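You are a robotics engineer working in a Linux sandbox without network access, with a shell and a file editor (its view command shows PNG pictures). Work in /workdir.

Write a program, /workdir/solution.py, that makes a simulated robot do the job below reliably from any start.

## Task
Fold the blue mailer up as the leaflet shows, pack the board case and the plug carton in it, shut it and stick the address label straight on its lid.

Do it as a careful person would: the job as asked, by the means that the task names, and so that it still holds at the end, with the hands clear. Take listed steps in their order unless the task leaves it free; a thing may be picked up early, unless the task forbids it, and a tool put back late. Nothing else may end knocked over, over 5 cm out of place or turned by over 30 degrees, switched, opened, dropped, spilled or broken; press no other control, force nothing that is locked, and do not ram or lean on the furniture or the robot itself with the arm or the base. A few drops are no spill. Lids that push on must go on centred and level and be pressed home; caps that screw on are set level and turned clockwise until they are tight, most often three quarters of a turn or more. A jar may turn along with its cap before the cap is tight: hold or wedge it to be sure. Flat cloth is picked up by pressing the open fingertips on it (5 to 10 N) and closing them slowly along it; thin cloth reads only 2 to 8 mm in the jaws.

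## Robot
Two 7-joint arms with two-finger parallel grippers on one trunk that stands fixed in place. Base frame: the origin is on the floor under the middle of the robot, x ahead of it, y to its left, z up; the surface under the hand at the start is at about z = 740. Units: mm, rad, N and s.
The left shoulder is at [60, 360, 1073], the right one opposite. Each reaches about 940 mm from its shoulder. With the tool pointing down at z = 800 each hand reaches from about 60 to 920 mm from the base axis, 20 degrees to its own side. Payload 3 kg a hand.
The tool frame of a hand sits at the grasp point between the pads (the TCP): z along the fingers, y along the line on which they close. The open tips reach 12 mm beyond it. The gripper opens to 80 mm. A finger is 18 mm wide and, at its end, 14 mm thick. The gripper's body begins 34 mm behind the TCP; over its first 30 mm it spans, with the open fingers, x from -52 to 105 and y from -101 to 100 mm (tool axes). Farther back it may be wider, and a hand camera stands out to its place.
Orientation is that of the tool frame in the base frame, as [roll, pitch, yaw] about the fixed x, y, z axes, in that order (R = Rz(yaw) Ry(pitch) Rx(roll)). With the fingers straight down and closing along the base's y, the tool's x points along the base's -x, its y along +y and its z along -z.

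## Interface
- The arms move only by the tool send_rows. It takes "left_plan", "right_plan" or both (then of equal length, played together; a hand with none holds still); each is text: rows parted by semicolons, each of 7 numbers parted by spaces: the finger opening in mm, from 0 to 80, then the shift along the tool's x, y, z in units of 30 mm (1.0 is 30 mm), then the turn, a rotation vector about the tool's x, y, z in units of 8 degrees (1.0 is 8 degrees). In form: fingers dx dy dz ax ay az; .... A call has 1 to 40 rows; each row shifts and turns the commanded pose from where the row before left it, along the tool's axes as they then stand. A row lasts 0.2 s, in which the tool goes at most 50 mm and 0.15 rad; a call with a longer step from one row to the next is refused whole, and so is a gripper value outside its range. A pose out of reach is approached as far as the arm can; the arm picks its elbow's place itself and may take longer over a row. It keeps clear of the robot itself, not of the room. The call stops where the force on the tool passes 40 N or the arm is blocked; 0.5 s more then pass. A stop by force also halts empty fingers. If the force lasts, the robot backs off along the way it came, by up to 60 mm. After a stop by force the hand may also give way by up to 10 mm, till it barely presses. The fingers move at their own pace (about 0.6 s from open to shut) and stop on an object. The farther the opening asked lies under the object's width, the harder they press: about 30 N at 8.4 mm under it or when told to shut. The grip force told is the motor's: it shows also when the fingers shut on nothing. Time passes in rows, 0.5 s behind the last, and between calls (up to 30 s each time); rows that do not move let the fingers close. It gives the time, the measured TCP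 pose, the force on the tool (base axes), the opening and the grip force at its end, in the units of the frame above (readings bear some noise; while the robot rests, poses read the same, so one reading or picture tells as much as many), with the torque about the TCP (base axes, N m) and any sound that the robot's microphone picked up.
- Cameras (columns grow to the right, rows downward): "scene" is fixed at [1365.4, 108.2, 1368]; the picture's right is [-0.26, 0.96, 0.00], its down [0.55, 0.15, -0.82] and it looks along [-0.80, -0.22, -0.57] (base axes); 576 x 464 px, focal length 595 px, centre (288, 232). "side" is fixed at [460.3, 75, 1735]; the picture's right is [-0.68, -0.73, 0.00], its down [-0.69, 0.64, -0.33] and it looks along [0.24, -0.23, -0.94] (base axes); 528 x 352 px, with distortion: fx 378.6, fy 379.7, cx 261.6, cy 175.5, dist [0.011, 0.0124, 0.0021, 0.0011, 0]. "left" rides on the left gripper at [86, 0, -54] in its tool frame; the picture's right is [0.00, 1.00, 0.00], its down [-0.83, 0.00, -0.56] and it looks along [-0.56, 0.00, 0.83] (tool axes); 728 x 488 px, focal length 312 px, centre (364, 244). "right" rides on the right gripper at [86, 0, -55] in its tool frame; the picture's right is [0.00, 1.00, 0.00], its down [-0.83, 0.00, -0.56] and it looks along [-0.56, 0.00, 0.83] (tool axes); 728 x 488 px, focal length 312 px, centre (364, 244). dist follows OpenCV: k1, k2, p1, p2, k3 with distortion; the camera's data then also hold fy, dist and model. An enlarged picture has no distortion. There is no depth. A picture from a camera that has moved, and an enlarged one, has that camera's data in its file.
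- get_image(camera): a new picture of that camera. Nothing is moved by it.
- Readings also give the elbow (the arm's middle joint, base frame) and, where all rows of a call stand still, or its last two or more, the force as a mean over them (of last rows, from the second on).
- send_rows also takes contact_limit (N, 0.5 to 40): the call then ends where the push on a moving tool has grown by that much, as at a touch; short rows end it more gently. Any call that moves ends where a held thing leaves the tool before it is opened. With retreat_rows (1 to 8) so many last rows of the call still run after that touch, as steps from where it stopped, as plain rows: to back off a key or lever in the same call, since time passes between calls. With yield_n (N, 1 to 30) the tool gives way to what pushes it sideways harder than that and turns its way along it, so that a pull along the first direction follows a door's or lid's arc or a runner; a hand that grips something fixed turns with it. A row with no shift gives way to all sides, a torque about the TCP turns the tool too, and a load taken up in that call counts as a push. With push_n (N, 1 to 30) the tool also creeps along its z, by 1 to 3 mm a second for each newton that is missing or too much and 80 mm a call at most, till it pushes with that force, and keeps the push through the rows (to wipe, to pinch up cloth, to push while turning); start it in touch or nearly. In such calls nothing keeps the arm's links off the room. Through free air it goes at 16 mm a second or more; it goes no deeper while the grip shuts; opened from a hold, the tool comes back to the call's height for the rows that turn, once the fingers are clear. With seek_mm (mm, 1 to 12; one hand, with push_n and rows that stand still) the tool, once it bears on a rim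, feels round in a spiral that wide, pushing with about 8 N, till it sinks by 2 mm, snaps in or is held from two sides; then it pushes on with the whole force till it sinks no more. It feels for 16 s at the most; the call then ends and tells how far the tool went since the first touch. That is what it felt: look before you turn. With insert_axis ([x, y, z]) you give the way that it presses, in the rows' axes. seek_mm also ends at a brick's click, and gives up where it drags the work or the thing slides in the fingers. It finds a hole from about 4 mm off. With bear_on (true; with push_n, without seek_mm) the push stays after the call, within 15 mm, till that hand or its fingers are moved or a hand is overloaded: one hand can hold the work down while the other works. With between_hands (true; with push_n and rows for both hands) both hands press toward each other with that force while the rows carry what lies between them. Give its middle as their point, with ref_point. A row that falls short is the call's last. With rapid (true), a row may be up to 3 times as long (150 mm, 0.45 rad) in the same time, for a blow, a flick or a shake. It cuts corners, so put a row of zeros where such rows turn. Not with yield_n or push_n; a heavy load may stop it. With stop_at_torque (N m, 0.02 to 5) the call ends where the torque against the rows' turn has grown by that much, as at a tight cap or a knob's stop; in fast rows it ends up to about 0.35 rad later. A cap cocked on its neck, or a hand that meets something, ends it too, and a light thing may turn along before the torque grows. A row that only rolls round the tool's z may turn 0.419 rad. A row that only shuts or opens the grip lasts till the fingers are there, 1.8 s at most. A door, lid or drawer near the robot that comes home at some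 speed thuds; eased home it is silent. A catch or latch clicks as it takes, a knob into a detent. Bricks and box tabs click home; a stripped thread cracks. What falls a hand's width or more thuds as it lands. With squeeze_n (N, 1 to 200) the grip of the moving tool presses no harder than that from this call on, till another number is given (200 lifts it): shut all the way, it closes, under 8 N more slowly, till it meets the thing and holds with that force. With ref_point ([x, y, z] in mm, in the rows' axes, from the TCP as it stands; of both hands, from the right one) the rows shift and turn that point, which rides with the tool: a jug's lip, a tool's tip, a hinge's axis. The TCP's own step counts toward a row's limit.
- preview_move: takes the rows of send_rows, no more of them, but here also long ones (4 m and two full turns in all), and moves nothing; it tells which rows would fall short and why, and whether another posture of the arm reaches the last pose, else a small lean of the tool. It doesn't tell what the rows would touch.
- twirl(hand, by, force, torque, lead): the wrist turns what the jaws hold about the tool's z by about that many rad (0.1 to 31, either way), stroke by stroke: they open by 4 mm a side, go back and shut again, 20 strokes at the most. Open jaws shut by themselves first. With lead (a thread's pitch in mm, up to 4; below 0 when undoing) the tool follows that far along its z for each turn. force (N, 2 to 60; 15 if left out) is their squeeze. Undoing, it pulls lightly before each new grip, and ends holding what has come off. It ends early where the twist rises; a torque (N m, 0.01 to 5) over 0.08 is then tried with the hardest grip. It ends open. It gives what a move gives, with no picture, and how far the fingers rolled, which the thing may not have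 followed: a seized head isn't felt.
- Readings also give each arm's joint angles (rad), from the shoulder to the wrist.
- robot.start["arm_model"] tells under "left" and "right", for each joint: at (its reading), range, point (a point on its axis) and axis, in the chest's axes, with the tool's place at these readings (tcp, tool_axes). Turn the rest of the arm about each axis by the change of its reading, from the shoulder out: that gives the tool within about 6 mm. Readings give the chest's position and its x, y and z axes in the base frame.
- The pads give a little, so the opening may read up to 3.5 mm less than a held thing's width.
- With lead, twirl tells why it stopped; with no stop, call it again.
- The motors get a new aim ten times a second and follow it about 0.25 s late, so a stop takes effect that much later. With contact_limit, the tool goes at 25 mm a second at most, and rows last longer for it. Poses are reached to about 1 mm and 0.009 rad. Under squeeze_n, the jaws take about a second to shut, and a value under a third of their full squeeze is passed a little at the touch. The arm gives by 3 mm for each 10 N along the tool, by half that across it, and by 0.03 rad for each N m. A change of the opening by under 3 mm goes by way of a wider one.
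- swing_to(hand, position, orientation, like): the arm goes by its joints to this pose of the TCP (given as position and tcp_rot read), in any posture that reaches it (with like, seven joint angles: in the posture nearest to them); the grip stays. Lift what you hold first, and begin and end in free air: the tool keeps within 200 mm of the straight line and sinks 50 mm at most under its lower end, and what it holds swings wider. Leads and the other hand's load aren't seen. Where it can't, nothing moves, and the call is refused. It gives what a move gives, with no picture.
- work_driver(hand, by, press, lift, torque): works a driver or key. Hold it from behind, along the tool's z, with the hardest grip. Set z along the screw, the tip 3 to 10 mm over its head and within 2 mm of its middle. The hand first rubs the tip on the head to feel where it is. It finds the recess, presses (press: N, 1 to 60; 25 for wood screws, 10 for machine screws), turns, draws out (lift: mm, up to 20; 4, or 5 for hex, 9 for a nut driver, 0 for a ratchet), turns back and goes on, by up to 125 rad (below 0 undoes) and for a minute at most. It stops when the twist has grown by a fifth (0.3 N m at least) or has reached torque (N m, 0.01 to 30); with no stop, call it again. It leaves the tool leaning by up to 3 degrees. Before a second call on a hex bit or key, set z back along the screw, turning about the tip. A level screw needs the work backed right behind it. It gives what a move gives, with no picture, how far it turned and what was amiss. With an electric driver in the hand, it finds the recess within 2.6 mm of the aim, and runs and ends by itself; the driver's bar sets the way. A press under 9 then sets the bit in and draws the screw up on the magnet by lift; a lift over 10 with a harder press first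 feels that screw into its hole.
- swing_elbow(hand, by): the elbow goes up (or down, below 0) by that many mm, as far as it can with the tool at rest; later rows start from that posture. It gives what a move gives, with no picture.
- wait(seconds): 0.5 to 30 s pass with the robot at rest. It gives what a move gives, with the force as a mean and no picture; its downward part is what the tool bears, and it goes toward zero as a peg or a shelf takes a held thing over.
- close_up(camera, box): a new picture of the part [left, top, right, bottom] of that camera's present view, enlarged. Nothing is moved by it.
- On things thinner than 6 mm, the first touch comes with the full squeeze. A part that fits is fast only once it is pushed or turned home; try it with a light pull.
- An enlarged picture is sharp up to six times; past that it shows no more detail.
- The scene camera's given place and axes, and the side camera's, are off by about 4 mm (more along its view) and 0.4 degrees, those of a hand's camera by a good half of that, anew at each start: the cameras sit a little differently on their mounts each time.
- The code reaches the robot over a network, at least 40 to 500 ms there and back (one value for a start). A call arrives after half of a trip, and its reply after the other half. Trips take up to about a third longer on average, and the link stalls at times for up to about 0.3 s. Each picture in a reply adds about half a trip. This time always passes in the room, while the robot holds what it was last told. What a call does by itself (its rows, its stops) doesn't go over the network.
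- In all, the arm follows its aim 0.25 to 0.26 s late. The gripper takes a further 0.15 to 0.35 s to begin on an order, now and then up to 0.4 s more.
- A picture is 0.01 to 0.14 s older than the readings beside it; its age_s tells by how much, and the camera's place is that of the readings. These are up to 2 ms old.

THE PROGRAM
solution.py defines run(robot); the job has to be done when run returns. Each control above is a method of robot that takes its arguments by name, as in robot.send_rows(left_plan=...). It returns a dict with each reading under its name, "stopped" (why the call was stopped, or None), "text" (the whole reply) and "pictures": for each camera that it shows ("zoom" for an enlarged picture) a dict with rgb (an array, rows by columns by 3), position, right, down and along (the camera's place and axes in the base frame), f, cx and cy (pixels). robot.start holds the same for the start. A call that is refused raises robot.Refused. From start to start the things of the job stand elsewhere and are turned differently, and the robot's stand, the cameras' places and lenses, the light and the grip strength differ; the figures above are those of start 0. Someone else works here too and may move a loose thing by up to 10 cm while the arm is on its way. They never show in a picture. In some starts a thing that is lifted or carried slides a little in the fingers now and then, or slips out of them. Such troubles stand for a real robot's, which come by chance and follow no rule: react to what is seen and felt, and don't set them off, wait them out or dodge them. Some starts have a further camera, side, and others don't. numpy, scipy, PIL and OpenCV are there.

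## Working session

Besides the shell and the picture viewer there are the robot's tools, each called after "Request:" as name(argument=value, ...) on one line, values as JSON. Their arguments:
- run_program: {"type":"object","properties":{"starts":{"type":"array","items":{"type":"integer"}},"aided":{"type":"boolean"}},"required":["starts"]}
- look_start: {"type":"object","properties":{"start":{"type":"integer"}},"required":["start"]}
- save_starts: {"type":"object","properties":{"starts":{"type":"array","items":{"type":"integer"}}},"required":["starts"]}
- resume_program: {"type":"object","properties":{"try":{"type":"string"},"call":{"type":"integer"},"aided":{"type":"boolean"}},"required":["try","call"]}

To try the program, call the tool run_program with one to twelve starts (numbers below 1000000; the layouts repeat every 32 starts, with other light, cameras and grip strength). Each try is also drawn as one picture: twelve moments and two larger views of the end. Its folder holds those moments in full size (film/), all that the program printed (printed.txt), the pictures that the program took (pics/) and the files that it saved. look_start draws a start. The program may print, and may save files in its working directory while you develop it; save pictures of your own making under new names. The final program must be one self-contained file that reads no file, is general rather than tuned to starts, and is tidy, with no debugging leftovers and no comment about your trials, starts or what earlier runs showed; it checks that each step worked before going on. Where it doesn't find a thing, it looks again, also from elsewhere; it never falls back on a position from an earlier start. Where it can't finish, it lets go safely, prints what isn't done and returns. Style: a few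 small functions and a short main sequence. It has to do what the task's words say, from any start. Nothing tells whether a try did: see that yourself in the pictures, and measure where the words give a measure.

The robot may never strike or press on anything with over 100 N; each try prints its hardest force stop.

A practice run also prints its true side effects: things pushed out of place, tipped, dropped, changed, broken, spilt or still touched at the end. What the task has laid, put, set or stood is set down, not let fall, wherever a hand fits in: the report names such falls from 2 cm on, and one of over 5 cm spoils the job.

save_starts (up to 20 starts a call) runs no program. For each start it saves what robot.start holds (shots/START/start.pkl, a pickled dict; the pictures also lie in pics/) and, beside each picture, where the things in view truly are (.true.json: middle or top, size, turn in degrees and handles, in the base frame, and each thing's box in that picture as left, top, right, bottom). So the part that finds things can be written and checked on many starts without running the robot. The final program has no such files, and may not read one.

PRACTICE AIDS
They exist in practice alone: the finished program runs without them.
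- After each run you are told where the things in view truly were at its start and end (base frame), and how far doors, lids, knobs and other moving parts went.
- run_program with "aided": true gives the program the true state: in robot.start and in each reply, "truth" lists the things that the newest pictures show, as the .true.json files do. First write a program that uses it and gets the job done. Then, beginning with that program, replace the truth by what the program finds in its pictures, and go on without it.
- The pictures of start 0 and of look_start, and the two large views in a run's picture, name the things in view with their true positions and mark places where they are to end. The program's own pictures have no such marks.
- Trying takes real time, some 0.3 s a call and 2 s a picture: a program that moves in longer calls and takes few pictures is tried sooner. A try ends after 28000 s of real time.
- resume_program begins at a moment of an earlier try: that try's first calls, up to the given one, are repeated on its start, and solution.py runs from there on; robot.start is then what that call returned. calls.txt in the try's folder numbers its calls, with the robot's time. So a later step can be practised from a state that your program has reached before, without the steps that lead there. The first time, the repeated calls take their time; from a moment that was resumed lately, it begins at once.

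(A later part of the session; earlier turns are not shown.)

```bash
cd /workdir; cat dev/job.py
```

```text
HINGE_X, HINGE_Y, HINGE_Z = 93.3, 56.3, 1.5
LID = 60.3          # height of the shut lid
CARRY = 92          # height of the fingertips with an item that is to pass over the walls
STILL = ((),) * 3
OUTWARD = {'left': 1, 'right': -1}


def stand(arms, hand):
    """Lowers the fingertips until they just touch the table, or to its level where they are past its edge."""
    x, y, _ = arms.goal(hand)
    for z in (.5, -.3, -1.1, -1.9):
        arms.go(hand, ((x, y, z),), *STILL, step=3)
        if arms.force(hand)[2] > 1.6:
            return arms.go(hand, ((x, y, z + (arms.force(hand)[2] - .5) * GIVE[2]),))
    arms.go(hand, ((x, y, z + .8 - arms.tip(hand)[2]),))


def press(arms, hand, gap, force):
    """Presses down on what lies about gap below the fingertips."""
    arms.go(hand, (arms.goal(hand) - (gap + 1 + force * GIVE[2]) * UP,), *STILL, step=4)
    arms.bear(hand, force * UP, axes=(.6, .6, 1), tolerance=3)


def nudge(arms, hand, out, push):
    """Creeps inward until an edge pushes back, apart from the drag of the table under the fingertips."""
    for _ in range(10):
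        f = arms.force(hand)
        missing = push + np.clip(f[2], 0, 4) - f @ out
        if missing < 1:
            return True
        arms.go(hand, (arms.goal(hand) - .5 * missing * out + max(0, f[2] - 1.5) * GIVE * UP,), (), ())
    return False


def lift_edge(arms, hand, out, radius, push, angle, lean=0.0):
    """Raises a flat panel by rubbing its edge upward. The hand stands on the table 5 mm outside the edge.
    The first stroke only leaves the edge standing clear of the table; the second takes it higher up the finger."""
    foot, R = arms.goal(hand), arms.facing(hand)

    def arc(rest, a, slack=0.0):
        tip = Rotation.from_rotvec(np.cross(UP, out) * lean * max(0, a - 15), degrees=True).as_matrix()
        turn = radius * ((cos(a) - cos(rest)) * out + (sin(a) - sin(rest)) * UP)
        return corner + turn + FINGER * tip @ out + slack * out, tip @ R
    for rest, top in ((0, 29), (4, angle)):
        arms.go(hand, (foot - 6 * out,), *STILL, step=3)
        need(nudge(arms, hand, out, push), 'the finger does not feel the edge')
        corner = arms.goal(hand) - FINGER * out
        arms.go(hand, *[arc(rest, a) for a in np.linspace(rest, top, int(top / 4))], step=12)
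        if not rest:
            arms.go(hand, *[arc(0, 29 - 3 * k, k) for k in range(1, 8)], (foot + 3 * UP + 3 * out, R), (foot,), step=12)


def stance(arms, holder, worker):
    """Where along the front wall the worker goes, and the holder's pose on the blank for a given y, z and lean."""
    x, xs, tilt, spread = 55, (0, -20, -5), 0, 70
    if radius(holder, arms.frame.o) > 790:
        x, xs, tilt, spread = 25, (-120, -38, -55), 12, 0
    elif arms.frame.into(SHOULDER[worker])[1] < 0:
        x, xs = -55, (20, 20, 15)
    return x, lambda y, z, lean: ((np.interp(y, (-200, -80, -32), xs), y, z + tilt / 5), tool(-90, lean, tilt), spread)


def crease_back(arms, holder, worker):
    """The holder keeps the back wall down while the worker lifts the blank's front, which then stays in the air."""
    x, hold = stance(arms, holder, worker)
    arms.move({worker: [((x, 134, 8),), *STILL], holder: [hold(-74, 12, 22), *STILL]})
    stand(arms, worker)
    press(arms, holder, 6.5, 16)
    lift_edge(arms, worker, vec(0, 1, 0), 170.8, 5, 84, lean=.4)
    arms.go(worker, ((x, 60, 150),), ((x, 140, 120),), ((x, 150, 60), tool(180, -10, 34)))


def raise_front(arms, holder, worker, gap):
    """The worker goes under the front wall's edge, at the height gap, and swings it over while the holder presses the floor down."""
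    def finger(y, z):
        return vec(x, y, z) + FINGER * vec(0, cos(34), -sin(34)), tool(180, -10, 34)

    def behind(a):
        r = np.interp(a, (45, 110, 150), (52, 45, 43))
        return finger(HINGE_Y + r * cos(a), HINGE_Z + r * sin(a))
    x, hold = stance(arms, holder, worker)
    arms.move({holder: [hold(-80, 30, 22), hold(-80, 100, 14), hold(8, 100, 14), hold(8, 56, 14)],
               worker: [finger(130, gap + 2), finger(92, gap)]}, step=20)
    arms.move({holder: [hold(10, 26, 14), hold(12, 10, 14), *STILL], worker: [finger(92, 42), behind(44)]}, step=4)
    press(arms, holder, 5.5, 18)
    arms.go(worker, *[behind(a) for a in range(50, 96, 5)], (), behind(70), behind(44), step=6)
    arms.go(holder, hold(12, 12, 14), hold(-32, 12, 8), *STILL, step=10)
    press(arms, holder, 8, 22)
    arms.go(worker, *[behind(a) for a in range(50, 156, 5)], *STILL, step=6)
    arms.robot.wait(seconds=20)
    arms.go(worker, *[behind(a) for a in range(140, 59, -10)], ((x, 125, 90),))
    arms.go(holder, hold(-28, 30, 0), hold(-28, 200, 0), hold(-200, 260, 0))


def pinch_front(arms, hand, x, lean, z):
    R = tool(180, lean)
    arms.go(hand, ((x - 66 * sin(lean), 68, z + 66), R, 46), ((x, 66, z),), *STILL)
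    arms.go(hand, ((x, HINGE_Y, z), R, 0), *STILL)
    need(arms.grips(hand, 3.5), 'the front wall is not between the fingers')


def let_go(arms, hand, facing=None):
    """Opens the fingers, takes the palm forward from the lid, and draws back along the tool."""
    p, R = arms.goal(hand) + (0, 11, 0), arms.facing(hand) if facing is None else facing
    arms.go(hand, (None, None, 46), *STILL, *STILL, (p, R), (p - 70 * R[:, 2],))


def raise_back(arms, holder, worker, start, x, side, tilt):
    """The holder presses on a side panel while the worker swings the lid, and with it the back wall, forward."""
    def behind(a):
        R = tool(-90, np.interp(a, (40, 90, 125, 160), (0, 42, 42, 22)), side * np.interp(a, (90, 125), (1, .7)))
        r = np.interp(a, (40, 90, 125, 150), (219, 194, 74, 66))
        touch = vec(x, -HINGE_Y - r * cos(a), HINGE_Z + r * sin(a))
        return touch + 10 * R[:, 0] + np.interp(a, (40, 90), (26, 0)) * R[:, 2], R
    arms.move({holder: [((-196, 48, 150), tool(188, 3, tilt), 0), ((-196, 28, 16),), *STILL],
               worker: [((x, -266, 200), tool(-90, 0, side), 0), (behind(start - 3)[0] - (0, 6, 0), behind(start - 3)[1])]})
    press(arms, holder, 12 - tilt / 5, 20)
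    arms.go(worker, *[behind(a) for a in np.linspace(start - 3, 90, 12)], step=20)
    arms.go(worker, *[behind(a) for a in np.linspace(92, 125, 8)], step=20)
    arms.go(worker, *[behind(a) for a in range(128, 150, 3)], *STILL)
    for a in (152, 155, 158, 161, 164):
        arms.go(worker, behind(a), *STILL)
        if arms.force(worker)[2] > 25:
            break
    arms.robot.wait(seconds=25)
    arms.go(worker, *[behind(a) for a in np.linspace(150, 110, 6)], ((x, -140, 150),), ((2 * x, -200, 260), tool(-90, 0, side)), step=25)
    arms.go(holder, ((-196, 32, 60),), ((-170, 70, 120), tool(180)))


def slide(arms, hand, *targets):
    """Slides the box, held by a wall, through the target frames."""
    p, R = arms.goal(hand), arms.facing(hand)
    for target in targets:
        start, end = arms.frame, target.mirrored(arms.frame.side)
        frames = [Frame(start.o + k * (end.o - start.o), start.yaw + k * (end.yaw - start.yaw), end.side)
                  for k in np.linspace(0, 1, 10)]
        arms.frame = end
        arms.go(hand, *[(end.into(f.out(p)), end.tool_into(f.tool_out(R))) for f in frames], *STILL, step=15, turn=5)


def forward(arms, hand):
    """How far a hand leans toward the box's front; an arm that comes from behind has to clear the upright lid."""
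    return 23 if arms.frame.into(SHOULDER[hand])[1] < 0 else 10


def fold_ears(arms, hand):
    back = [((125, -34, 30), tool(-5, 31, -7), 78), ((125, -17, 33), tool(5, 35, 0), 78), ((116, -9, 35), tool(25, 31, 5), 68),
            ((102, -2, 35), tool(41, 26, 14), 59), ((83, 2, 32), tool(57, 22, 21), 52),
            ((60, -2, 31), tool(73, 23, 23), 48), ((44, -11, 31), tool(84, 24, 24), 48),
            ((31, -25, 30), tool(94, 25, 25), 48)]
    arms.go(hand, ((190, -100, 150), tool(0, 33, -12), 0), ((170, -114, 50),), ((118, -114, 40),), *STILL, step=25)
    arms.go(hand, (None, None, 80), *STILL, ((118, -102, 40),), *STILL, step=5)
    arms.go(hand, ((170, -110, 46),), ((185, -70, 90),), ((170, -36, 50), *back[0][1:]), ((155, -36, 34),), *STILL, step=20)
    arms.go(hand, back[0], *STILL, step=10)
    for b in back[1:]:
        arms.go(hand, b, (), (), step=8, turn=5)
    arms.robot.wait(seconds=4)
    arms.go(hand, *back[-2:3:-1], ((105, 0, 45),), ((135, 10, 110),), ((165, 85, 90), tool(90, forward(arms, hand) - 3), 80), step=15)

    def front(a):
        return vec(90 + 47 + 36 * cos(a), HINGE_Y - 36 * sin(a), 30),
    arms.go(hand, front(-60), *STILL)
    arms.go(hand, *[front(a) for a in range(-40, 121, 10)], *STILL, step=5)
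    arms.robot.wait(seconds=4)
    arms.go(hand, *[front(a) for a in range(110, 20, -15)], ((175, 30, 90),), ((185, 40, 130), tool(50, 10)), *STILL)


def raise_side(arms, holder, worker):
    """The holder tips the box, so that the worker gets a finger under the side panel's edge and swings it up."""
    def corner(x, z, side, lean=0, g=0):
        R = tool(90, lean, side)
        return vec(x, 6, z) + (FINGER + g / 2) * R[:, 1], R, g
    p, R = arms.goal(holder), arms.facing(holder)
    pivot, tip, lean = vec(-110, 0, 0), rot('y', -9), forward(arms, worker)
    arms.move({holder: [(pivot + tip @ (arms.tip(holder) - pivot), tip @ R)]}, turn=3)
    arms.move({worker: [corner(222, 110, 22), corner(220, 28, 22), *STILL]})
    arms.go(worker, corner(204, 28, 22), *STILL, step=5)
    arms.move({holder: [(p, R)], worker: [corner(195, 28, 22)]}, step=3, turn=3)
    arms.go(worker, corner(184, 46, 24), corner(171, 60, 26), corner(158, 70, 26), *STILL, step=6)
    arms.go(worker, corner(136, 80, 26), corner(115, 85, 25), corner(93, 88, 22), *STILL, step=6)
    arms.go(worker, corner(72, 95, 18, lean - 13, 35), corner(52, 88, 15, lean - 8, 70), *STILL, step=5)
    arms.go(worker, corner(42, 76, 14, lean - 3, 70), corner(38, 66, 12, lean, 70), *STILL, step=5)


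def straddle(arms, hand):
    lean = forward(arms, hand)
    arms.go(hand, ((88, 6, 47), tool(90, lean, 8)), *STILL, step=4)
    for x, z, side, g in ((77, 47, 4, 46), (80, 39, 0, 37), (83, 34, 0, 28)):
        arms.go(hand, ((x, 6, z), tool(90, lean, side), g), *STILL, step=4)


def lock_side(arms, hand):
    """Pinches the double wall together, rocking it so that the tabs pass over the floor, and presses them home."""
    arms.clicks = 0
    for x, side, g in ((84, -6, 24), (86, -6, 17), (87, 0, 14), (88, 6, 11), (89, 12, 6), (90, 0, 6),
                       (90, 0, 0), (91, -5, 0), (90, 10, 0), (91, 0, 0)):
        if g or arms.clicks < 2:
            arms.go(hand, ((x, 6, 33), tool(90, forward(arms, hand), side), g), *STILL, step=4, turn=3)
    arms.go(hand, (None, None, 40), *STILL, ((90, 34, 100),), (None, None, 0), *STILL, ((86, 6, 72),), *STILL)
    for z in range(66, 50, -2):
        arms.go(hand, ((86, 6, z),), *STILL)
        if arms.force(hand)[2] > 15:
            break
    arms.go(hand, ((86, 20, 110),), ((170, 50, 150), tool(60, forward(arms, hand) - 3), 60), *STILL)


def pinch_side(arms, hand):
    arms.go(hand, ((89, 40, 110), tool(90, forward(arms, hand) - 7), 40), ((89, 20, 42),), *STILL)
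    arms.go(hand, (None, None, 0), *STILL)
    need(arms.grips(hand, 10), 'the side wall is not between the fingers')


def radius(hand, p):
    return np.linalg.norm((p - SHOULDER[hand])[:2])


def reaching(hand, p, z, tilt):
    """Pose with the closed fingers' lowest corner over a far point; the tool leans toward the shoulder no more than it must."""
    heading, r = bearing(p - SHOULDER[hand]), radius(hand, p)
    R = tool(heading, -np.interp(r, (770, 800, 840, 880, 905), (8, 12, 25, 38, 46)), tilt)
    touch = vec(*p[:2], z) - np.interp(r, (870, 905), (8, 14)) * vec(cos(heading), sin(heading), 0)
    return touch + R[:, :2] @ (vec(6, 11) * np.clip(10 * R[2, :2], -1, 1)), R, 0


def draw_nearer(arms, hand, spot, end, tilt):
    """Presses on an item and drags it, as long as the finger stays on top of it."""
    arms.go(hand, reaching(hand, spot, 28, tilt), *STILL)
    z = 15
    for k, p in enumerate(np.linspace(spot, end, 2 + int(np.linalg.norm(end - spot) / 45))):
        arms.go(hand, reaching(hand, p, z, tilt), *STILL, step=10 if k else 4)
        arms.bear(hand, 6 * UP, axes=UP, tolerance=1.5)
        z += arms.goal(hand)[2] - reaching(hand, p, z, tilt)[0][2]
        if arms.force(hand)[2] < 2:
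            break
    arms.go(hand, reaching(hand, p, 110, tilt), *STILL)


def above(hand, item, z):
    """Pose from which the jaws close across an item, with the camera on the shoulder's side."""
    back = bearing(SHOULDER[hand] - item.o)
    heading = back + wrap(item.yaw - back, 180)
    return vec(item.o[0] + 7 * cos(heading), item.o[1] + 7 * sin(heading), z), tool(heading, 4), 80


def take(arms, hand, item):
    arms.go(hand, above(hand, item, 30), *STILL)
    need(not arms.go(hand, above(hand, item, 6), *STILL, step=8, contact_limit=10), 'the fingers have met something')
    arms.go(hand, (None, None, 0), *STILL)
    need(arms.width(hand) > 30, 'the fingers have shut on nothing')
    arms.go(hand, above(hand, item, CARRY)[:2], *STILL, step=20)


def put_in(arms, hand, x, width):
    arms.go(hand, ((x, 10, CARRY),), ((x, 6, 80),), *STILL, step=30)
    for z in (26, *range(20, 8, -2)):
        if arms.grips(hand, width) and arms.force(hand)[2] < 3:
            arms.go(hand, ((x, 6, z),), *STILL, step=10)
    arms.go(hand, (None, None, width + 9), *STILL)
    arms.go(hand, ((x, 12, 75),), ((x, 16, 100), None, 80), *STILL)


def fold_wing(arms, hand):
    """With the hand level, the front finger swings the wing round, and the jaws then pinch it flat on the lid."""
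    def front_finger(a, g):
        r, corner = (np.interp(a, (0, 90), (38, 44)), FINGER) if a <= 90 else (30, 0)
        return vec(85 + r * cos(a) + 1.5 * sin(a), -54 + r * sin(a) - 1.5 * cos(a) - corner - g / 2, 118), tool(0, 70), g
    arms.go(hand, ((215, -60, 150), tool(0, 35), 36), ((175, -110, 145), tool(0, 50)), ((150, -108, 128), tool(0, 70)), front_finger(-20, 36), *STILL)
    arms.go(hand, *[front_finger(a, 36) for a in range(-10, 91, 10)], *STILL, step=6)
    for a, g in ((105, 35), (120, 31), (135, 26), (150, 20), (165, 13)):
        arms.go(hand, front_finger(a, g), *STILL, step=5)
    arms.go(hand, ((55, -52, 118), None, 0), *STILL)
    arms.robot.wait(seconds=10)
    arms.go(hand, front_finger(130, 34), *STILL, front_finger(100, 40), ((130, -45, 125),), ((165, -40, 135), tool(0, 60)), ((215, -20, 150), tool(0, 30)), step=15)


def flap_point(lid, flap, r):
    """A point on the tuck flap's outer face, r from its crease, and that face's normal."""
    a = lid + flap
    normal = vec(0, -cos(a), sin(a))
    return vec(-28, -55.3 + 109 * sin(lid) + r * sin(a), 61.2 + 109 * cos(lid) + r * cos(a)) + 1.5 * normal, normal


def on_flap(lid, flap, r, lean=14, side=-12):
    """Pose in which the closed fingertips' rounded edge bears on the tuck flap."""
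    (touch, normal), R = flap_point(lid, flap, r), tool(90, lean, side)
    return touch + 4 * normal - 5 * np.sign(normal @ -R[:, 0]) * R[:, 0] + 4 * R[:, 2], R, 0


def under_flap(lid, flap, lean):
    """Pose in which the flap's free edge rests against the side of the closed fingers."""
    R = tool(90, lean, -12)
    return flap_point(lid, flap, 50)[0] + 9 * R[:, 0] + 10 * R[:, 2], R, 0


def hold_wall_down(arms, hand):
    """Keeps the slanted fingertips on the side wall's top; they push inward too, so as not to slip off it."""
    if arms.force(hand)[2] < 15 or np.linalg.norm(arms.tip(hand) - (93, 0, 62)) > 8:
        arms.go(hand, ((150, 0, 120), tool(0, 38), 70), ((93, 0, 72),), *STILL)
        arms.go(hand, ((92, 0, 54),), *STILL, step=4)
    arms.bear(hand, vec(7, 0, 26), axes=(.6, .6, 1), tolerance=3)


def swing_lid(arms, hand, start):
    arms.go(hand, ((-200, 30, 260), tool(120), 0), ((-150, -60, 260), tool(90, 0, -25)), ((-30, -95, 250),), on_flap(start - 8, 0, 36, 0, -25), *STILL)
    arms.go(hand, *[on_flap(a, 0, 38, 0, -25) for a in np.arange(start, 79, 6)], on_flap(82, 0, 42, 12), *STILL, step=15)


def crease_flap(arms, hand):
    """Bends the flap down over the front wall, then pushes its free edge up and in."""
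    arms.go(hand, *[on_flap(88, a, 42, 12) for a in (0, 12, 24, 36, 46)], *STILL, step=4)
    for clear in range(1, 12, 2):
        p, R, _ = under_flap(87, 52, 11)
        arms.go(hand, (p + (0, clear, 0), R), *STILL, step=4)
        if arms.force(hand)[2] < 7:
            break
    for lid, flap, lean in ((80, 70, 12), (70, 86, 14), (62, 92, 16), (56, 98, 18), (50, 112, 20), (46, 124, 22)):
        arms.go(hand, under_flap(lid, flap, lean), *STILL, step=5)
    arms.robot.wait(seconds=6)
    arms.go(hand, under_flap(51, 100, 18), under_flap(53, 80, 14), under_flap(53, 60, 14), ((-28, 105, 115),), ((-40, 80, 140),), *STILL, step=8)


def tuck_flap(arms, hand, more):
    """Bends the flap in and draws the lid down by it, until its edge is behind the front wall."""
    arms.go(hand, ((-40, 100, 160), tool(90, 14, -12), 0), ((-40, 80, 140),))
    for lid, flap in ((53, 55), (54, 75), (54, 90), (54, 105), (54, 120), (60, 122), (66, 121), (69, 117), (71, 112)):
        arms.go(hand, on_flap(lid, flap + more * (flap > 115), 29), *STILL, step=5)
    arms.go(hand, ((-28, 100, 70),), ((-28, 105, 115),), ((-40, 80, 140),), *STILL, step=10)


def press_lid(arms, holder, worker):
    arms.go(holder, ((110, 0, 90),), ((230, -20, 150),))
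    arms.go(worker, ((0, 26, 140), tool(90, 4)), ((0, 26, 100),), *STILL, step=15)
    for z in (80, 68, 62, 59, 57, 55):
        arms.go(worker, ((0, 34, z),), *STILL, step=5)
        if arms.force(worker)[2] > 12:
            break
    arms.go(worker, ((0, 40, 140),), ((-200, 40, 150), tool(150), 80), *STILL)


def peel_label(arms, hand):
    """Pinches the label's overhanging end and lifts it off the feeder."""
    arms.go(hand, ((0, 62, 96), None, 26), ((0, 56, 80),), *STILL)
    arms.go(hand, ((0, 42, 77),), ((0, 30, 77),), *STILL, step=8)
    arms.go(hand, ((0, 30, 79), None, 14), *STILL, ((0, 30, 84), None, 0), *STILL)
    arms.go(hand, ((0, 27, 100),), ((0, 22, 120),), ((0, 16, 140),), ((0, 16, 165),), step=6)


def lay_label(arms, holder, worker, x):
    """Lays the label down from its far end on; the worker holds it while the holder's finger slips out from under it."""
    def held(a):
        return (x, -43 + 71 * cos(a), LID + 71 * sin(a)), tool(180, 0, 50)
    arms.go(holder, (vec(0, 0, 40) + held(45)[0], held(45)[1]), *STILL)
    arms.go(holder, held(45), *STILL, step=5)
    arms.go(holder, *[held(a) for a in (38, 31, 24, 17, 11)], *STILL, step=3)
    arms.go(worker, ((x + 170, -70, 130), tool(-40, 36), 0), ((x + 45, -50, 95), tool(-55, 40)), ((x + 8, -26, LID + 14),), *STILL)
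    press(arms, worker, 10, 6)
    p, R = arms.goal(holder), arms.facing(holder)
    arms.go(holder, (p - 6 * R[:, 1], R, 12), *STILL)
    arms.go(holder, (p - 6 * R[:, 1] + vec(0, 45, 0),), *STILL, step=4)
    arms.go(holder, ((x - 20, 80, 120),), ((-150, 40, 140), tool(150, -12, 40)), ((-210, -20, 150), tool(150)), ((-230, -20, 150), tool(170, 20)), turn=6)


def rub_label(arms, hand, x):
    arms.go(hand, (arms.goal(hand) + 15 * UP,), ((x, -32, LID + 12), tool(-90)))
    for y in (-32, -16, 0, 16, 32):
        for g in (0, 32):
            arms.go(hand, ((x, y, LID + 7), None, g), (), ((x, y, LID + 2),), ((x, y, LID - 2.5),), *STILL)
            arms.go(hand, ((x, y, LID + 7),))
    arms.go(hand, ((x, 20, 130),), ((170, 20, 160), tool(0, 0), 80), *STILL)
```

```bash
cd /workdir; cat dev/eyes.py
```

```text
# ---------------------------------------------------------------- the mailer's shape
# Box frame: origin under the middle of the floor, y toward the front wall. Outlines are those of the flat blank.

def mirror(half):
    return half + [(-x, y) for x, y in half[::-1]]


PANELS = {      # name: the panel it hangs on, a point of its crease, the crease's direction, outline
    'floor': (None, (0, 0), (1, 0), mirror([(93.3, -56.3), (93.3, 56.3)])),
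    'front': ('floor', (0, 56.3), (1, 0), mirror([(90, 56.3), (90, 114.5), (11, 114.5), (8, 107), (2, 104)])),
    'back': ('floor', (0, -56.3), (-1, 0), mirror([(89.6, -117), (89.6, -56.3)])),
    'lid': ('back', (0, -117), (-1, 0), mirror([(81.6, -226), (81.6, -117)])),
    'flap': ('lid', (0, -226), (-1, 0), mirror([(56, -276.4), (67, -273.7), (74.2, -265), (76.8, -253), (76.8, -226)]))}
for s in (1, -1):
    for name, parent, x, outline in (
            ('front ear', 'front', 90, [(90, 59), (141, 59), (141, 97.4), (116, 110.4), (90, 112)]),
            ('back ear', 'back', 90, [(90, -113), (116, -111.4), (141.3, -98.2), (141.3, -60), (90, -60)]),
            ('wing', 'lid', 82, [(82, -217.8), (131, -199.8), (131, -164), (119.5, -144.7), (103.5, -127.2), (88, -118.6), (82, -118)]),
            ('side', 'floor', 93.3, [(93.3, -57.5), (152.4, -57.5), (152.4, 57.5), (93.3, 57.5)]),
            ('rim', ('side', s), 152.4, [(152.4, -53.4), (158.5, -53.4), (158.5, 53.4), (152.4, 53.4)]),
            ('lining', ('rim', s), 158.5, [(158.5, -53.4), (214.5, -50.5), (214.5, 50.5), (158.5, 53.4)])):
        PANELS[name, s] = (parent, (s * x, 0), (0, -s), [(s * x, y) for x, y in outline[::s]])
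CARD = 3.0
CAMERA_DOUBT = {'scene': vec(5, 5, 9, .4, .4, .4), 'left': vec(3, 3, 3, .3, .3, .3), 'right': vec(3, 3, 3, .3, .3, .3)}


def trace(outline):
    """Points along a counterclockwise outline, each with its direction."""
    points, tangents = [], []
    for a, b in zip(outline, np.roll(outline, -1, 0)):
        n = int(np.linalg.norm(b - a) / 5) + 1
        points += [(*(a + (b - a) * (k + .5) / n), CARD / 2) for k in range(n)]
        tangents += [(*(b - a) / np.linalg.norm(b - a), 0)] * n
    return np.array(points), np.array(tangents)


TRACES = {name: trace(np.array(panel[3], float)) for name, panel in PANELS.items()}
CUTS = np.cumsum([len(points) for points, _ in TRACES.values()])[:-1]


def outlines(shape):
    """Points on all panels' outlines, with tangents and face normals, for the given place and crease angles."""
    placed, parts = {None: (rot('z', shape['yaw']), vec(shape['x'], shape['y'], TABLE))}, []
    for name, (parent, point, axis, _) in PANELS.items():
        turn, point = cv2.Rodrigues(np.radians(shape.get(name, 0)) * vec(*axis, 0))[0], vec(*point, CARD / 2)
        R, t = placed[parent]
        R, t = placed[name] = R @ turn, t + R @ (point - turn @ point)
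        points, tangents = TRACES[name]
        parts.append((points @ R.T + t, tangents @ R.T, np.tile(R[:, 2], (len(points), 1))))
    return [np.vstack(column) for column in zip(*parts)]


# ---------------------------------------------------------------- pictures

class View:
    """A picture with its camera; fix corrects the camera's place (mm) and axes (degrees)."""

    def __init__(self, camera, picture, fix=np.zeros(6)):
        self.camera, self.picture = camera, picture
        self.rgb = picture['rgb'].astype(np.float32)
        self.correct(fix)
        r, g, b = cv2.split(cv2.GaussianBlur(self.rgb, (0, 0), .8))
        self.tint = b - r
        self.blue = ((b > 1.45 * r + 8) & (b > 1.05 * g + 4)).astype(np.float32)
        self.small = self.blue[2::5, 2::5] > 0

    def correct(self, fix):
        axes = np.array([self.picture[k] for k in ('right', 'down', 'along')], float)
        self.origin = self.picture['position'] + fix[:3] @ axes
        self.axes = cv2.Rodrigues(np.radians(fix[3:]))[0] @ axes

    def project(self, points):
        q = (points - self.origin) @ self.axes.T
        return self.picture['f'] * q[..., :2] / np.maximum(q[..., 2:], 2) + (self.picture['cx'] - .5, self.picture['cy'] - .5)

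    def shows(self, uv):
        return ((uv >= 0) & (uv <= np.array(self.blue.shape[::-1]) - 1)).all(-1)

    def faces(self, points, normals):
        """The outlines moved to the card's faces that are turned to the camera."""
        return points + CARD / 2 * normals * np.sign(((self.origin - points) * normals).sum(1, keepdims=True))

    def silhouette(self, points, scale=1):
        mask = np.zeros(self.blue[scale // 2::scale, scale // 2::scale].shape, np.uint8)
        uv = np.clip((self.project(points) - scale // 2) / scale, -9000, 9000)
        for polygon in np.split(np.int32(16 * uv), CUTS):
            cv2.fillPoly(mask, [polygon], 1, shift=4)
        return mask

    def edges(self, shape, reach):
        """Looks across the expected silhouette, up to reach mm, for the place where blue ends.
        Gives the points tried, and for those found their numbers, image points, normals and tolerances."""
        points, tangents, normals = outlines(shape)
        points = self.faces(points, normals)
        uv = self.project(points)
        along = self.project(points + tangents) - uv
        out = along[:, ::-1] * (1, -1) / (np.linalg.norm(along, axis=1, keepdims=True) + 1e-9)
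        out *= np.sign((out * (self.project(points + np.cross(tangents, normals)) - uv)).sum(1, keepdims=True))
        depth = (points - self.origin) @ self.axes[2]
        scale = self.picture['f'] / np.maximum(depth, 30)
        mask = self.silhouette(points).astype(np.float32)
        i = np.flatnonzero((depth > 30) & self.shows(uv - 5 * out) & self.shows(uv + 5 * out) & (pick(mask, uv - 3 * out) > .5)
                           & (pick(mask, uv + 2 * out) + pick(mask, uv + (2 + scale[:, None] * 1.5) * out) < .5))
        if not len(i):
            return 0, i, uv[i], out[i], scale[i]
        offsets = np.linspace(-1, 1, 41) * (reach * scale[i, None] + 2)

        def across(image, shift):
            return pick(image, uv[i, None] + (offsets + shift)[..., None] * out[i, None])
        drop = (across(self.tint, -.7) - across(self.tint, .7)) * (across(self.blue, -3) > .6) * (across(self.blue, 2.5) < .4)
        best = np.argmax(drop * np.hanning(61)[10:51], 1)
        rows, near = np.arange(len(i)), np.abs(offsets - offsets[np.arange(len(i)), best, None]) < 1.5
        shift = (offsets * drop * near).sum(1) / ((drop * near).sum(1) + 1e-9)
        found = drop[rows, best] > 3
        return len(i), i[found], (uv[i] + shift[:, None] * out[i])[found], out[i][found], np.hypot(.4, .4 * scale[i])[found]


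def pick(image, uv):
    grid = np.float32(uv).reshape(len(uv), -1, 2)
    return cv2.remap(image, grid, None, cv2.INTER_LINEAR).reshape(uv.shape[:-1] + image.shape[2:])


def mismatch(views, shape):
    """How badly the shape's silhouette covers the blue. Blue that is missing counts less: an arm may hide it."""
    points, cost = outlines(shape)[0], 0
    for view in views:
        drawn = view.silhouette(points, 5) > 0
        cost += ((view.small & ~drawn).sum() + .4 * (drawn & ~view.small).sum()) / max(view.small.sum(), 400)
    return cost


def descend(cost, start, steps, scales=(4, 2, 1, .5, .25)):
    """Changes one value at a time, in ever smaller steps, while the cost falls."""
    best, lowest = start, cost(start)
    for scale in scales:
        for _ in range(8):
            before = lowest
            for key, sign in itertools.product(steps, (1, -1)):
                trial = {**best, key: best[key] + sign * scale * steps[key]}
                if (c := cost(trial)) < lowest:
                    best, lowest = trial, c
            if lowest == before:
                break
    return best


def rough_fit(views, shape, doubt):
    return descend(lambda s: mismatch(views, s) + .004 * sum(abs(s[k] - shape[k]) / doubt[k] for k in doubt), shape, doubt)


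def fine_fit(views, shape, doubt, fixes=None, reaches=(8, 4, 2)):
    """Fits the shape, and with fixes also the cameras, to the blue's edges. Gives it and the share of edges that agree."""
    keys, cameras = list(doubt), list(fixes or ())
    spread = np.concatenate([[doubt[k] for k in keys]] + [CAMERA_DOUBT[c] for c in cameras])

    def unpack(z):
        z = z * spread
        for camera, fix in zip(cameras, z[len(keys):].reshape(-1, 6)):
            fixes[camera] = fix
            for view in views:
                if view.camera == camera:
                    view.correct(fix)
        return {**shape, **{k: shape[k] + dz for k, dz in zip(keys, z)}}

    def errors(z):
        points, _, normals = outlines(unpack(z))
        return np.concatenate([((view.project(view.faces(points[i], normals[i])) - uv) * out).sum(1) / tolerance
                               for view, (_, i, uv, out, tolerance) in zip(views, found)])
    z = np.zeros(len(spread))
    for reach in reaches:
        found = [view.edges(unpack(z), reach) for view in views]
        z = least_squares(lambda z: np.r_[errors(z), 3 * z], z, loss='cauchy', f_scale=reach / 2, max_nfev=8).x
    return unpack(z), (np.abs(errors(z)) < 2.5).sum() / max(sum(f[0] for f in found), 150)


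def from_above(view, image, middle, half, grain):
    """An image of the view, redrawn on the level plane through middle; also gives each pixel's place."""
    x, y = np.meshgrid(*[np.arange(-half, half + 1, grain)] * 2)
    places = middle + np.dstack([x, y, 0 * x])
    return pick(image, view.project(places)), places


def flat_guesses(views):
    """Places for the flat blank, all round the middle of the largest patch of blue."""
    blue, places = max((from_above(v, v.blue, vec(550, 0, TABLE), 700, 5) for v in views), key=lambda found: found[0].sum())
    _, _, stats, middles = cv2.connectedComponentsWithStats(cv2.blur(blue, (3, 3)).round().astype(np.uint8))
    if len(stats) < 2:
        return []
    u, v = middles[1 + stats[1:, 4].argmax()].astype(int)
    return [dict(x=places[v, u, 0] - 48 * sin(a), y=places[v, u, 1] + 48 * cos(a), yaw=a) for a in range(-180, 180, 8)]


def table_edge(views, label):
    """The table's edge that the label points to, as a frame abreast of the label. The table is redder than the floor."""
    def step(angle, distances):
        frame, total = Frame(label.o, label.yaw + angle), 0
        line = np.dstack(np.meshgrid(np.arange(-60, 600, 8.), distances, 0)[:3])
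        for view, warmth in zip(views, warmths):
            inner, outer = (view.project(frame.out(line + (0, d, 0))) for d in (-7, 7))
            clear = view.shows(inner) & view.shows(outer) & (pick(view.blue, inner) + pick(view.blue, outer) == 0)
            total += (np.clip(pick(warmth, inner) - pick(warmth, outer), -.02, .02) * clear).sum(1)
        return cv2.blur(total, (1, 5)).max(), angle, distances[cv2.blur(total, (1, 5)).argmax()]
    warmths = [(c[..., 0] - c[..., 1]) / (c.sum(2) + 30) for c in (cv2.blur(v.rgb, (3, 3)) for v in views)]
    _, angle, distance = max(step(a, np.arange(150, 450, 2.)) for a in range(-40, 41))
    return Frame(Frame(label.o, label.yaw + angle).out((0, distance, 0)), label.yaw + angle)


# ---------------------------------------------------------------- the printed things

WOOD, BLUE, BLACK, WHITE, GREY = (135, 125, 100), (45, 80, 130), (38, 40, 42), (205, 205, 185), (150, 150, 135)
PRINTS = {      # name: height of its top, and its patches from the lowest up as half width, y from, y to, colour
    'board case': (17, [(38, -27, 27, BLACK), (29.7, -17, 17, (180, 165, 40)), (21, -14, 0, GREY)]),
    'plug carton': (16, [(31.5, -19.7, 19.7, WHITE), (31.5, 8, 19.7, (55, 130, 65))]),
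    'address label': (0, [(33, -42, 42, WHITE), (23, 12, 28, (110, 110, 100))])}
FEEDER = 75.0
CONTRAST = np.float32([[.33, .33, .33], [2, -2, 0], [.5, .5, -1]])      # brightness, red to green, yellow to blue


def paint(name, points, ground):
    """The colours that the thing shows at points of its own frame. The label's barcode end overhangs its dark feeder."""
    colours = np.full(points.shape, ground, np.float32)
    for half, low, high, colour in [(60, -100, 18, BLACK)] * (name == 'address label' and ground == WOOD) + PRINTS[name][1]:
        colours[(np.abs(points[..., 0]) <= half) & (points[..., 1] >= low) & (points[..., 1] <= high)] = colour
    return cv2.transform(colours, CONTRAST)


def match(view, name, middle, within, ground):
    """The best place for the thing's print in a view, on the level plane through middle; gives likeness and frame."""
    half, _, high, _ = PRINTS[name][1][0]
    size = 4 * int(max(half, high) / 4 + 3)
    detail = view.picture['f'] / np.linalg.norm(middle - view.origin)
    image = cv2.transform(cv2.GaussianBlur(view.rgb, (0, 0), detail), CONTRAST)
    picture, places = from_above(view, image, middle, within + size, 4)
    square, guesses = from_above(view, image, np.zeros(3), size, 4)[1], []
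    for yaw in range(-180, 180, 15):
        scores = cv2.matchTemplate(picture, paint(name, square @ rot('z', yaw), ground), cv2.TM_CCOEFF_NORMED)
        _, score, _, (u, v) = cv2.minMaxLoc(scores)
        guesses.append((score, yaw, *places[v + size // 4, u + size // 4, :2]))
    points = np.dstack(np.meshgrid(np.arange(-half - 6, half + 6.1, .5), np.arange(-high - 6, high + 6.1, .5), 0))
    colours, points = cv2.GaussianBlur(paint(name, points, ground), (0, 0), 2.5)[::3, ::3].copy(), points[::3, ::3].copy()

    def likeness(s):
        seen = pick(image, view.project(Frame((s['x'], s['y'], middle[2]), s['yaw']).out(points)))
        return cv2.matchTemplate(seen, colours, cv2.TM_CCOEFF_NORMED)[0, 0]
    fits = [descend(lambda s: -likeness(s), dict(x=x, y=y, yaw=yaw), dict(x=.7, y=.7, yaw=1)) for _, yaw, x, y in sorted(guesses)[-2:]]
    best = max(fits, key=likeness)
    return likeness(best), Frame((best['x'], best['y'], TABLE), best['yaw'])


class Eyes:
    """The three cameras, and what is known of the mailer's place and crease angles."""

    def __init__(self, robot):
        self.robot, self.shape = robot, {}
        self.table = self.label = self.corner = None
        self.fixes = {camera: np.zeros(6) for camera in CAMERA_DOUBT}

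    def look(self):
        return [View(c, self.robot.get_image(camera=c)['pictures'][c], fix) for c, fix in self.fixes.items()]

    def find_blank(self, views):
        """Finds the flat blank, and sets the cameras right by its outline."""
        guesses, doubt = flat_guesses(views), dict(x=8, y=8, yaw=3)
        if not guesses:
            return False
        guess = rough_fit(views, min(guesses, key=lambda s: mismatch(views, s)), doubt)
        shape, agreement = fine_fit(views, guess, doubt, self.fixes, (14, 8, 4, 2))
        self.shape = {**dict.fromkeys(PANELS, 0.), **shape}
        return agreement > .7

    def find_mailer(self, views, expected):
        """Finds the mailer where it is expected, else anywhere near. The creases named may have any angle."""
        shape = {**self.shape, **expected}
        doubt = {'front': 3, 'back': 3, 'lid': 2, 'flap': 3, **dict.fromkeys(expected, 10), 'x': 5, 'y': 5, 'yaw': 2}
        fits = [fine_fit(views, rough_fit(views, shape, doubt), doubt)]
        if fits[0][1] < .6:
            shifts = itertools.product(range(-120, 121, 20), range(-120, 121, 20), (-20, 0, 20))
            moved = min(({**shape, 'x': shape['x'] + x, 'y': shape['y'] + y, 'yaw': shape['yaw'] + a} for x, y, a in shifts),
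                        key=lambda s: mismatch(views, s))
            fits.append(fine_fit(views, rough_fit(views, moved, doubt), doubt))
        best, agreement = max(fits, key=lambda fit: fit[1])
        self.shape = best if agreement > .4 else shape
        return agreement > .4

    def box(self, side=1):
        return Frame((self.shape['x'], self.shape['y'], TABLE), self.shape['yaw'], side)

    def find(self, views, name, near, within, ground=WOOD):
        """The frame of a printed thing that lies at the height of near, or None."""
        likeness, frame = max((match(v, name, near + PRINTS[name][0] * UP, within, ground) for v in views), key=lambda m: m[0])
        return frame if likeness > .72 else None
```

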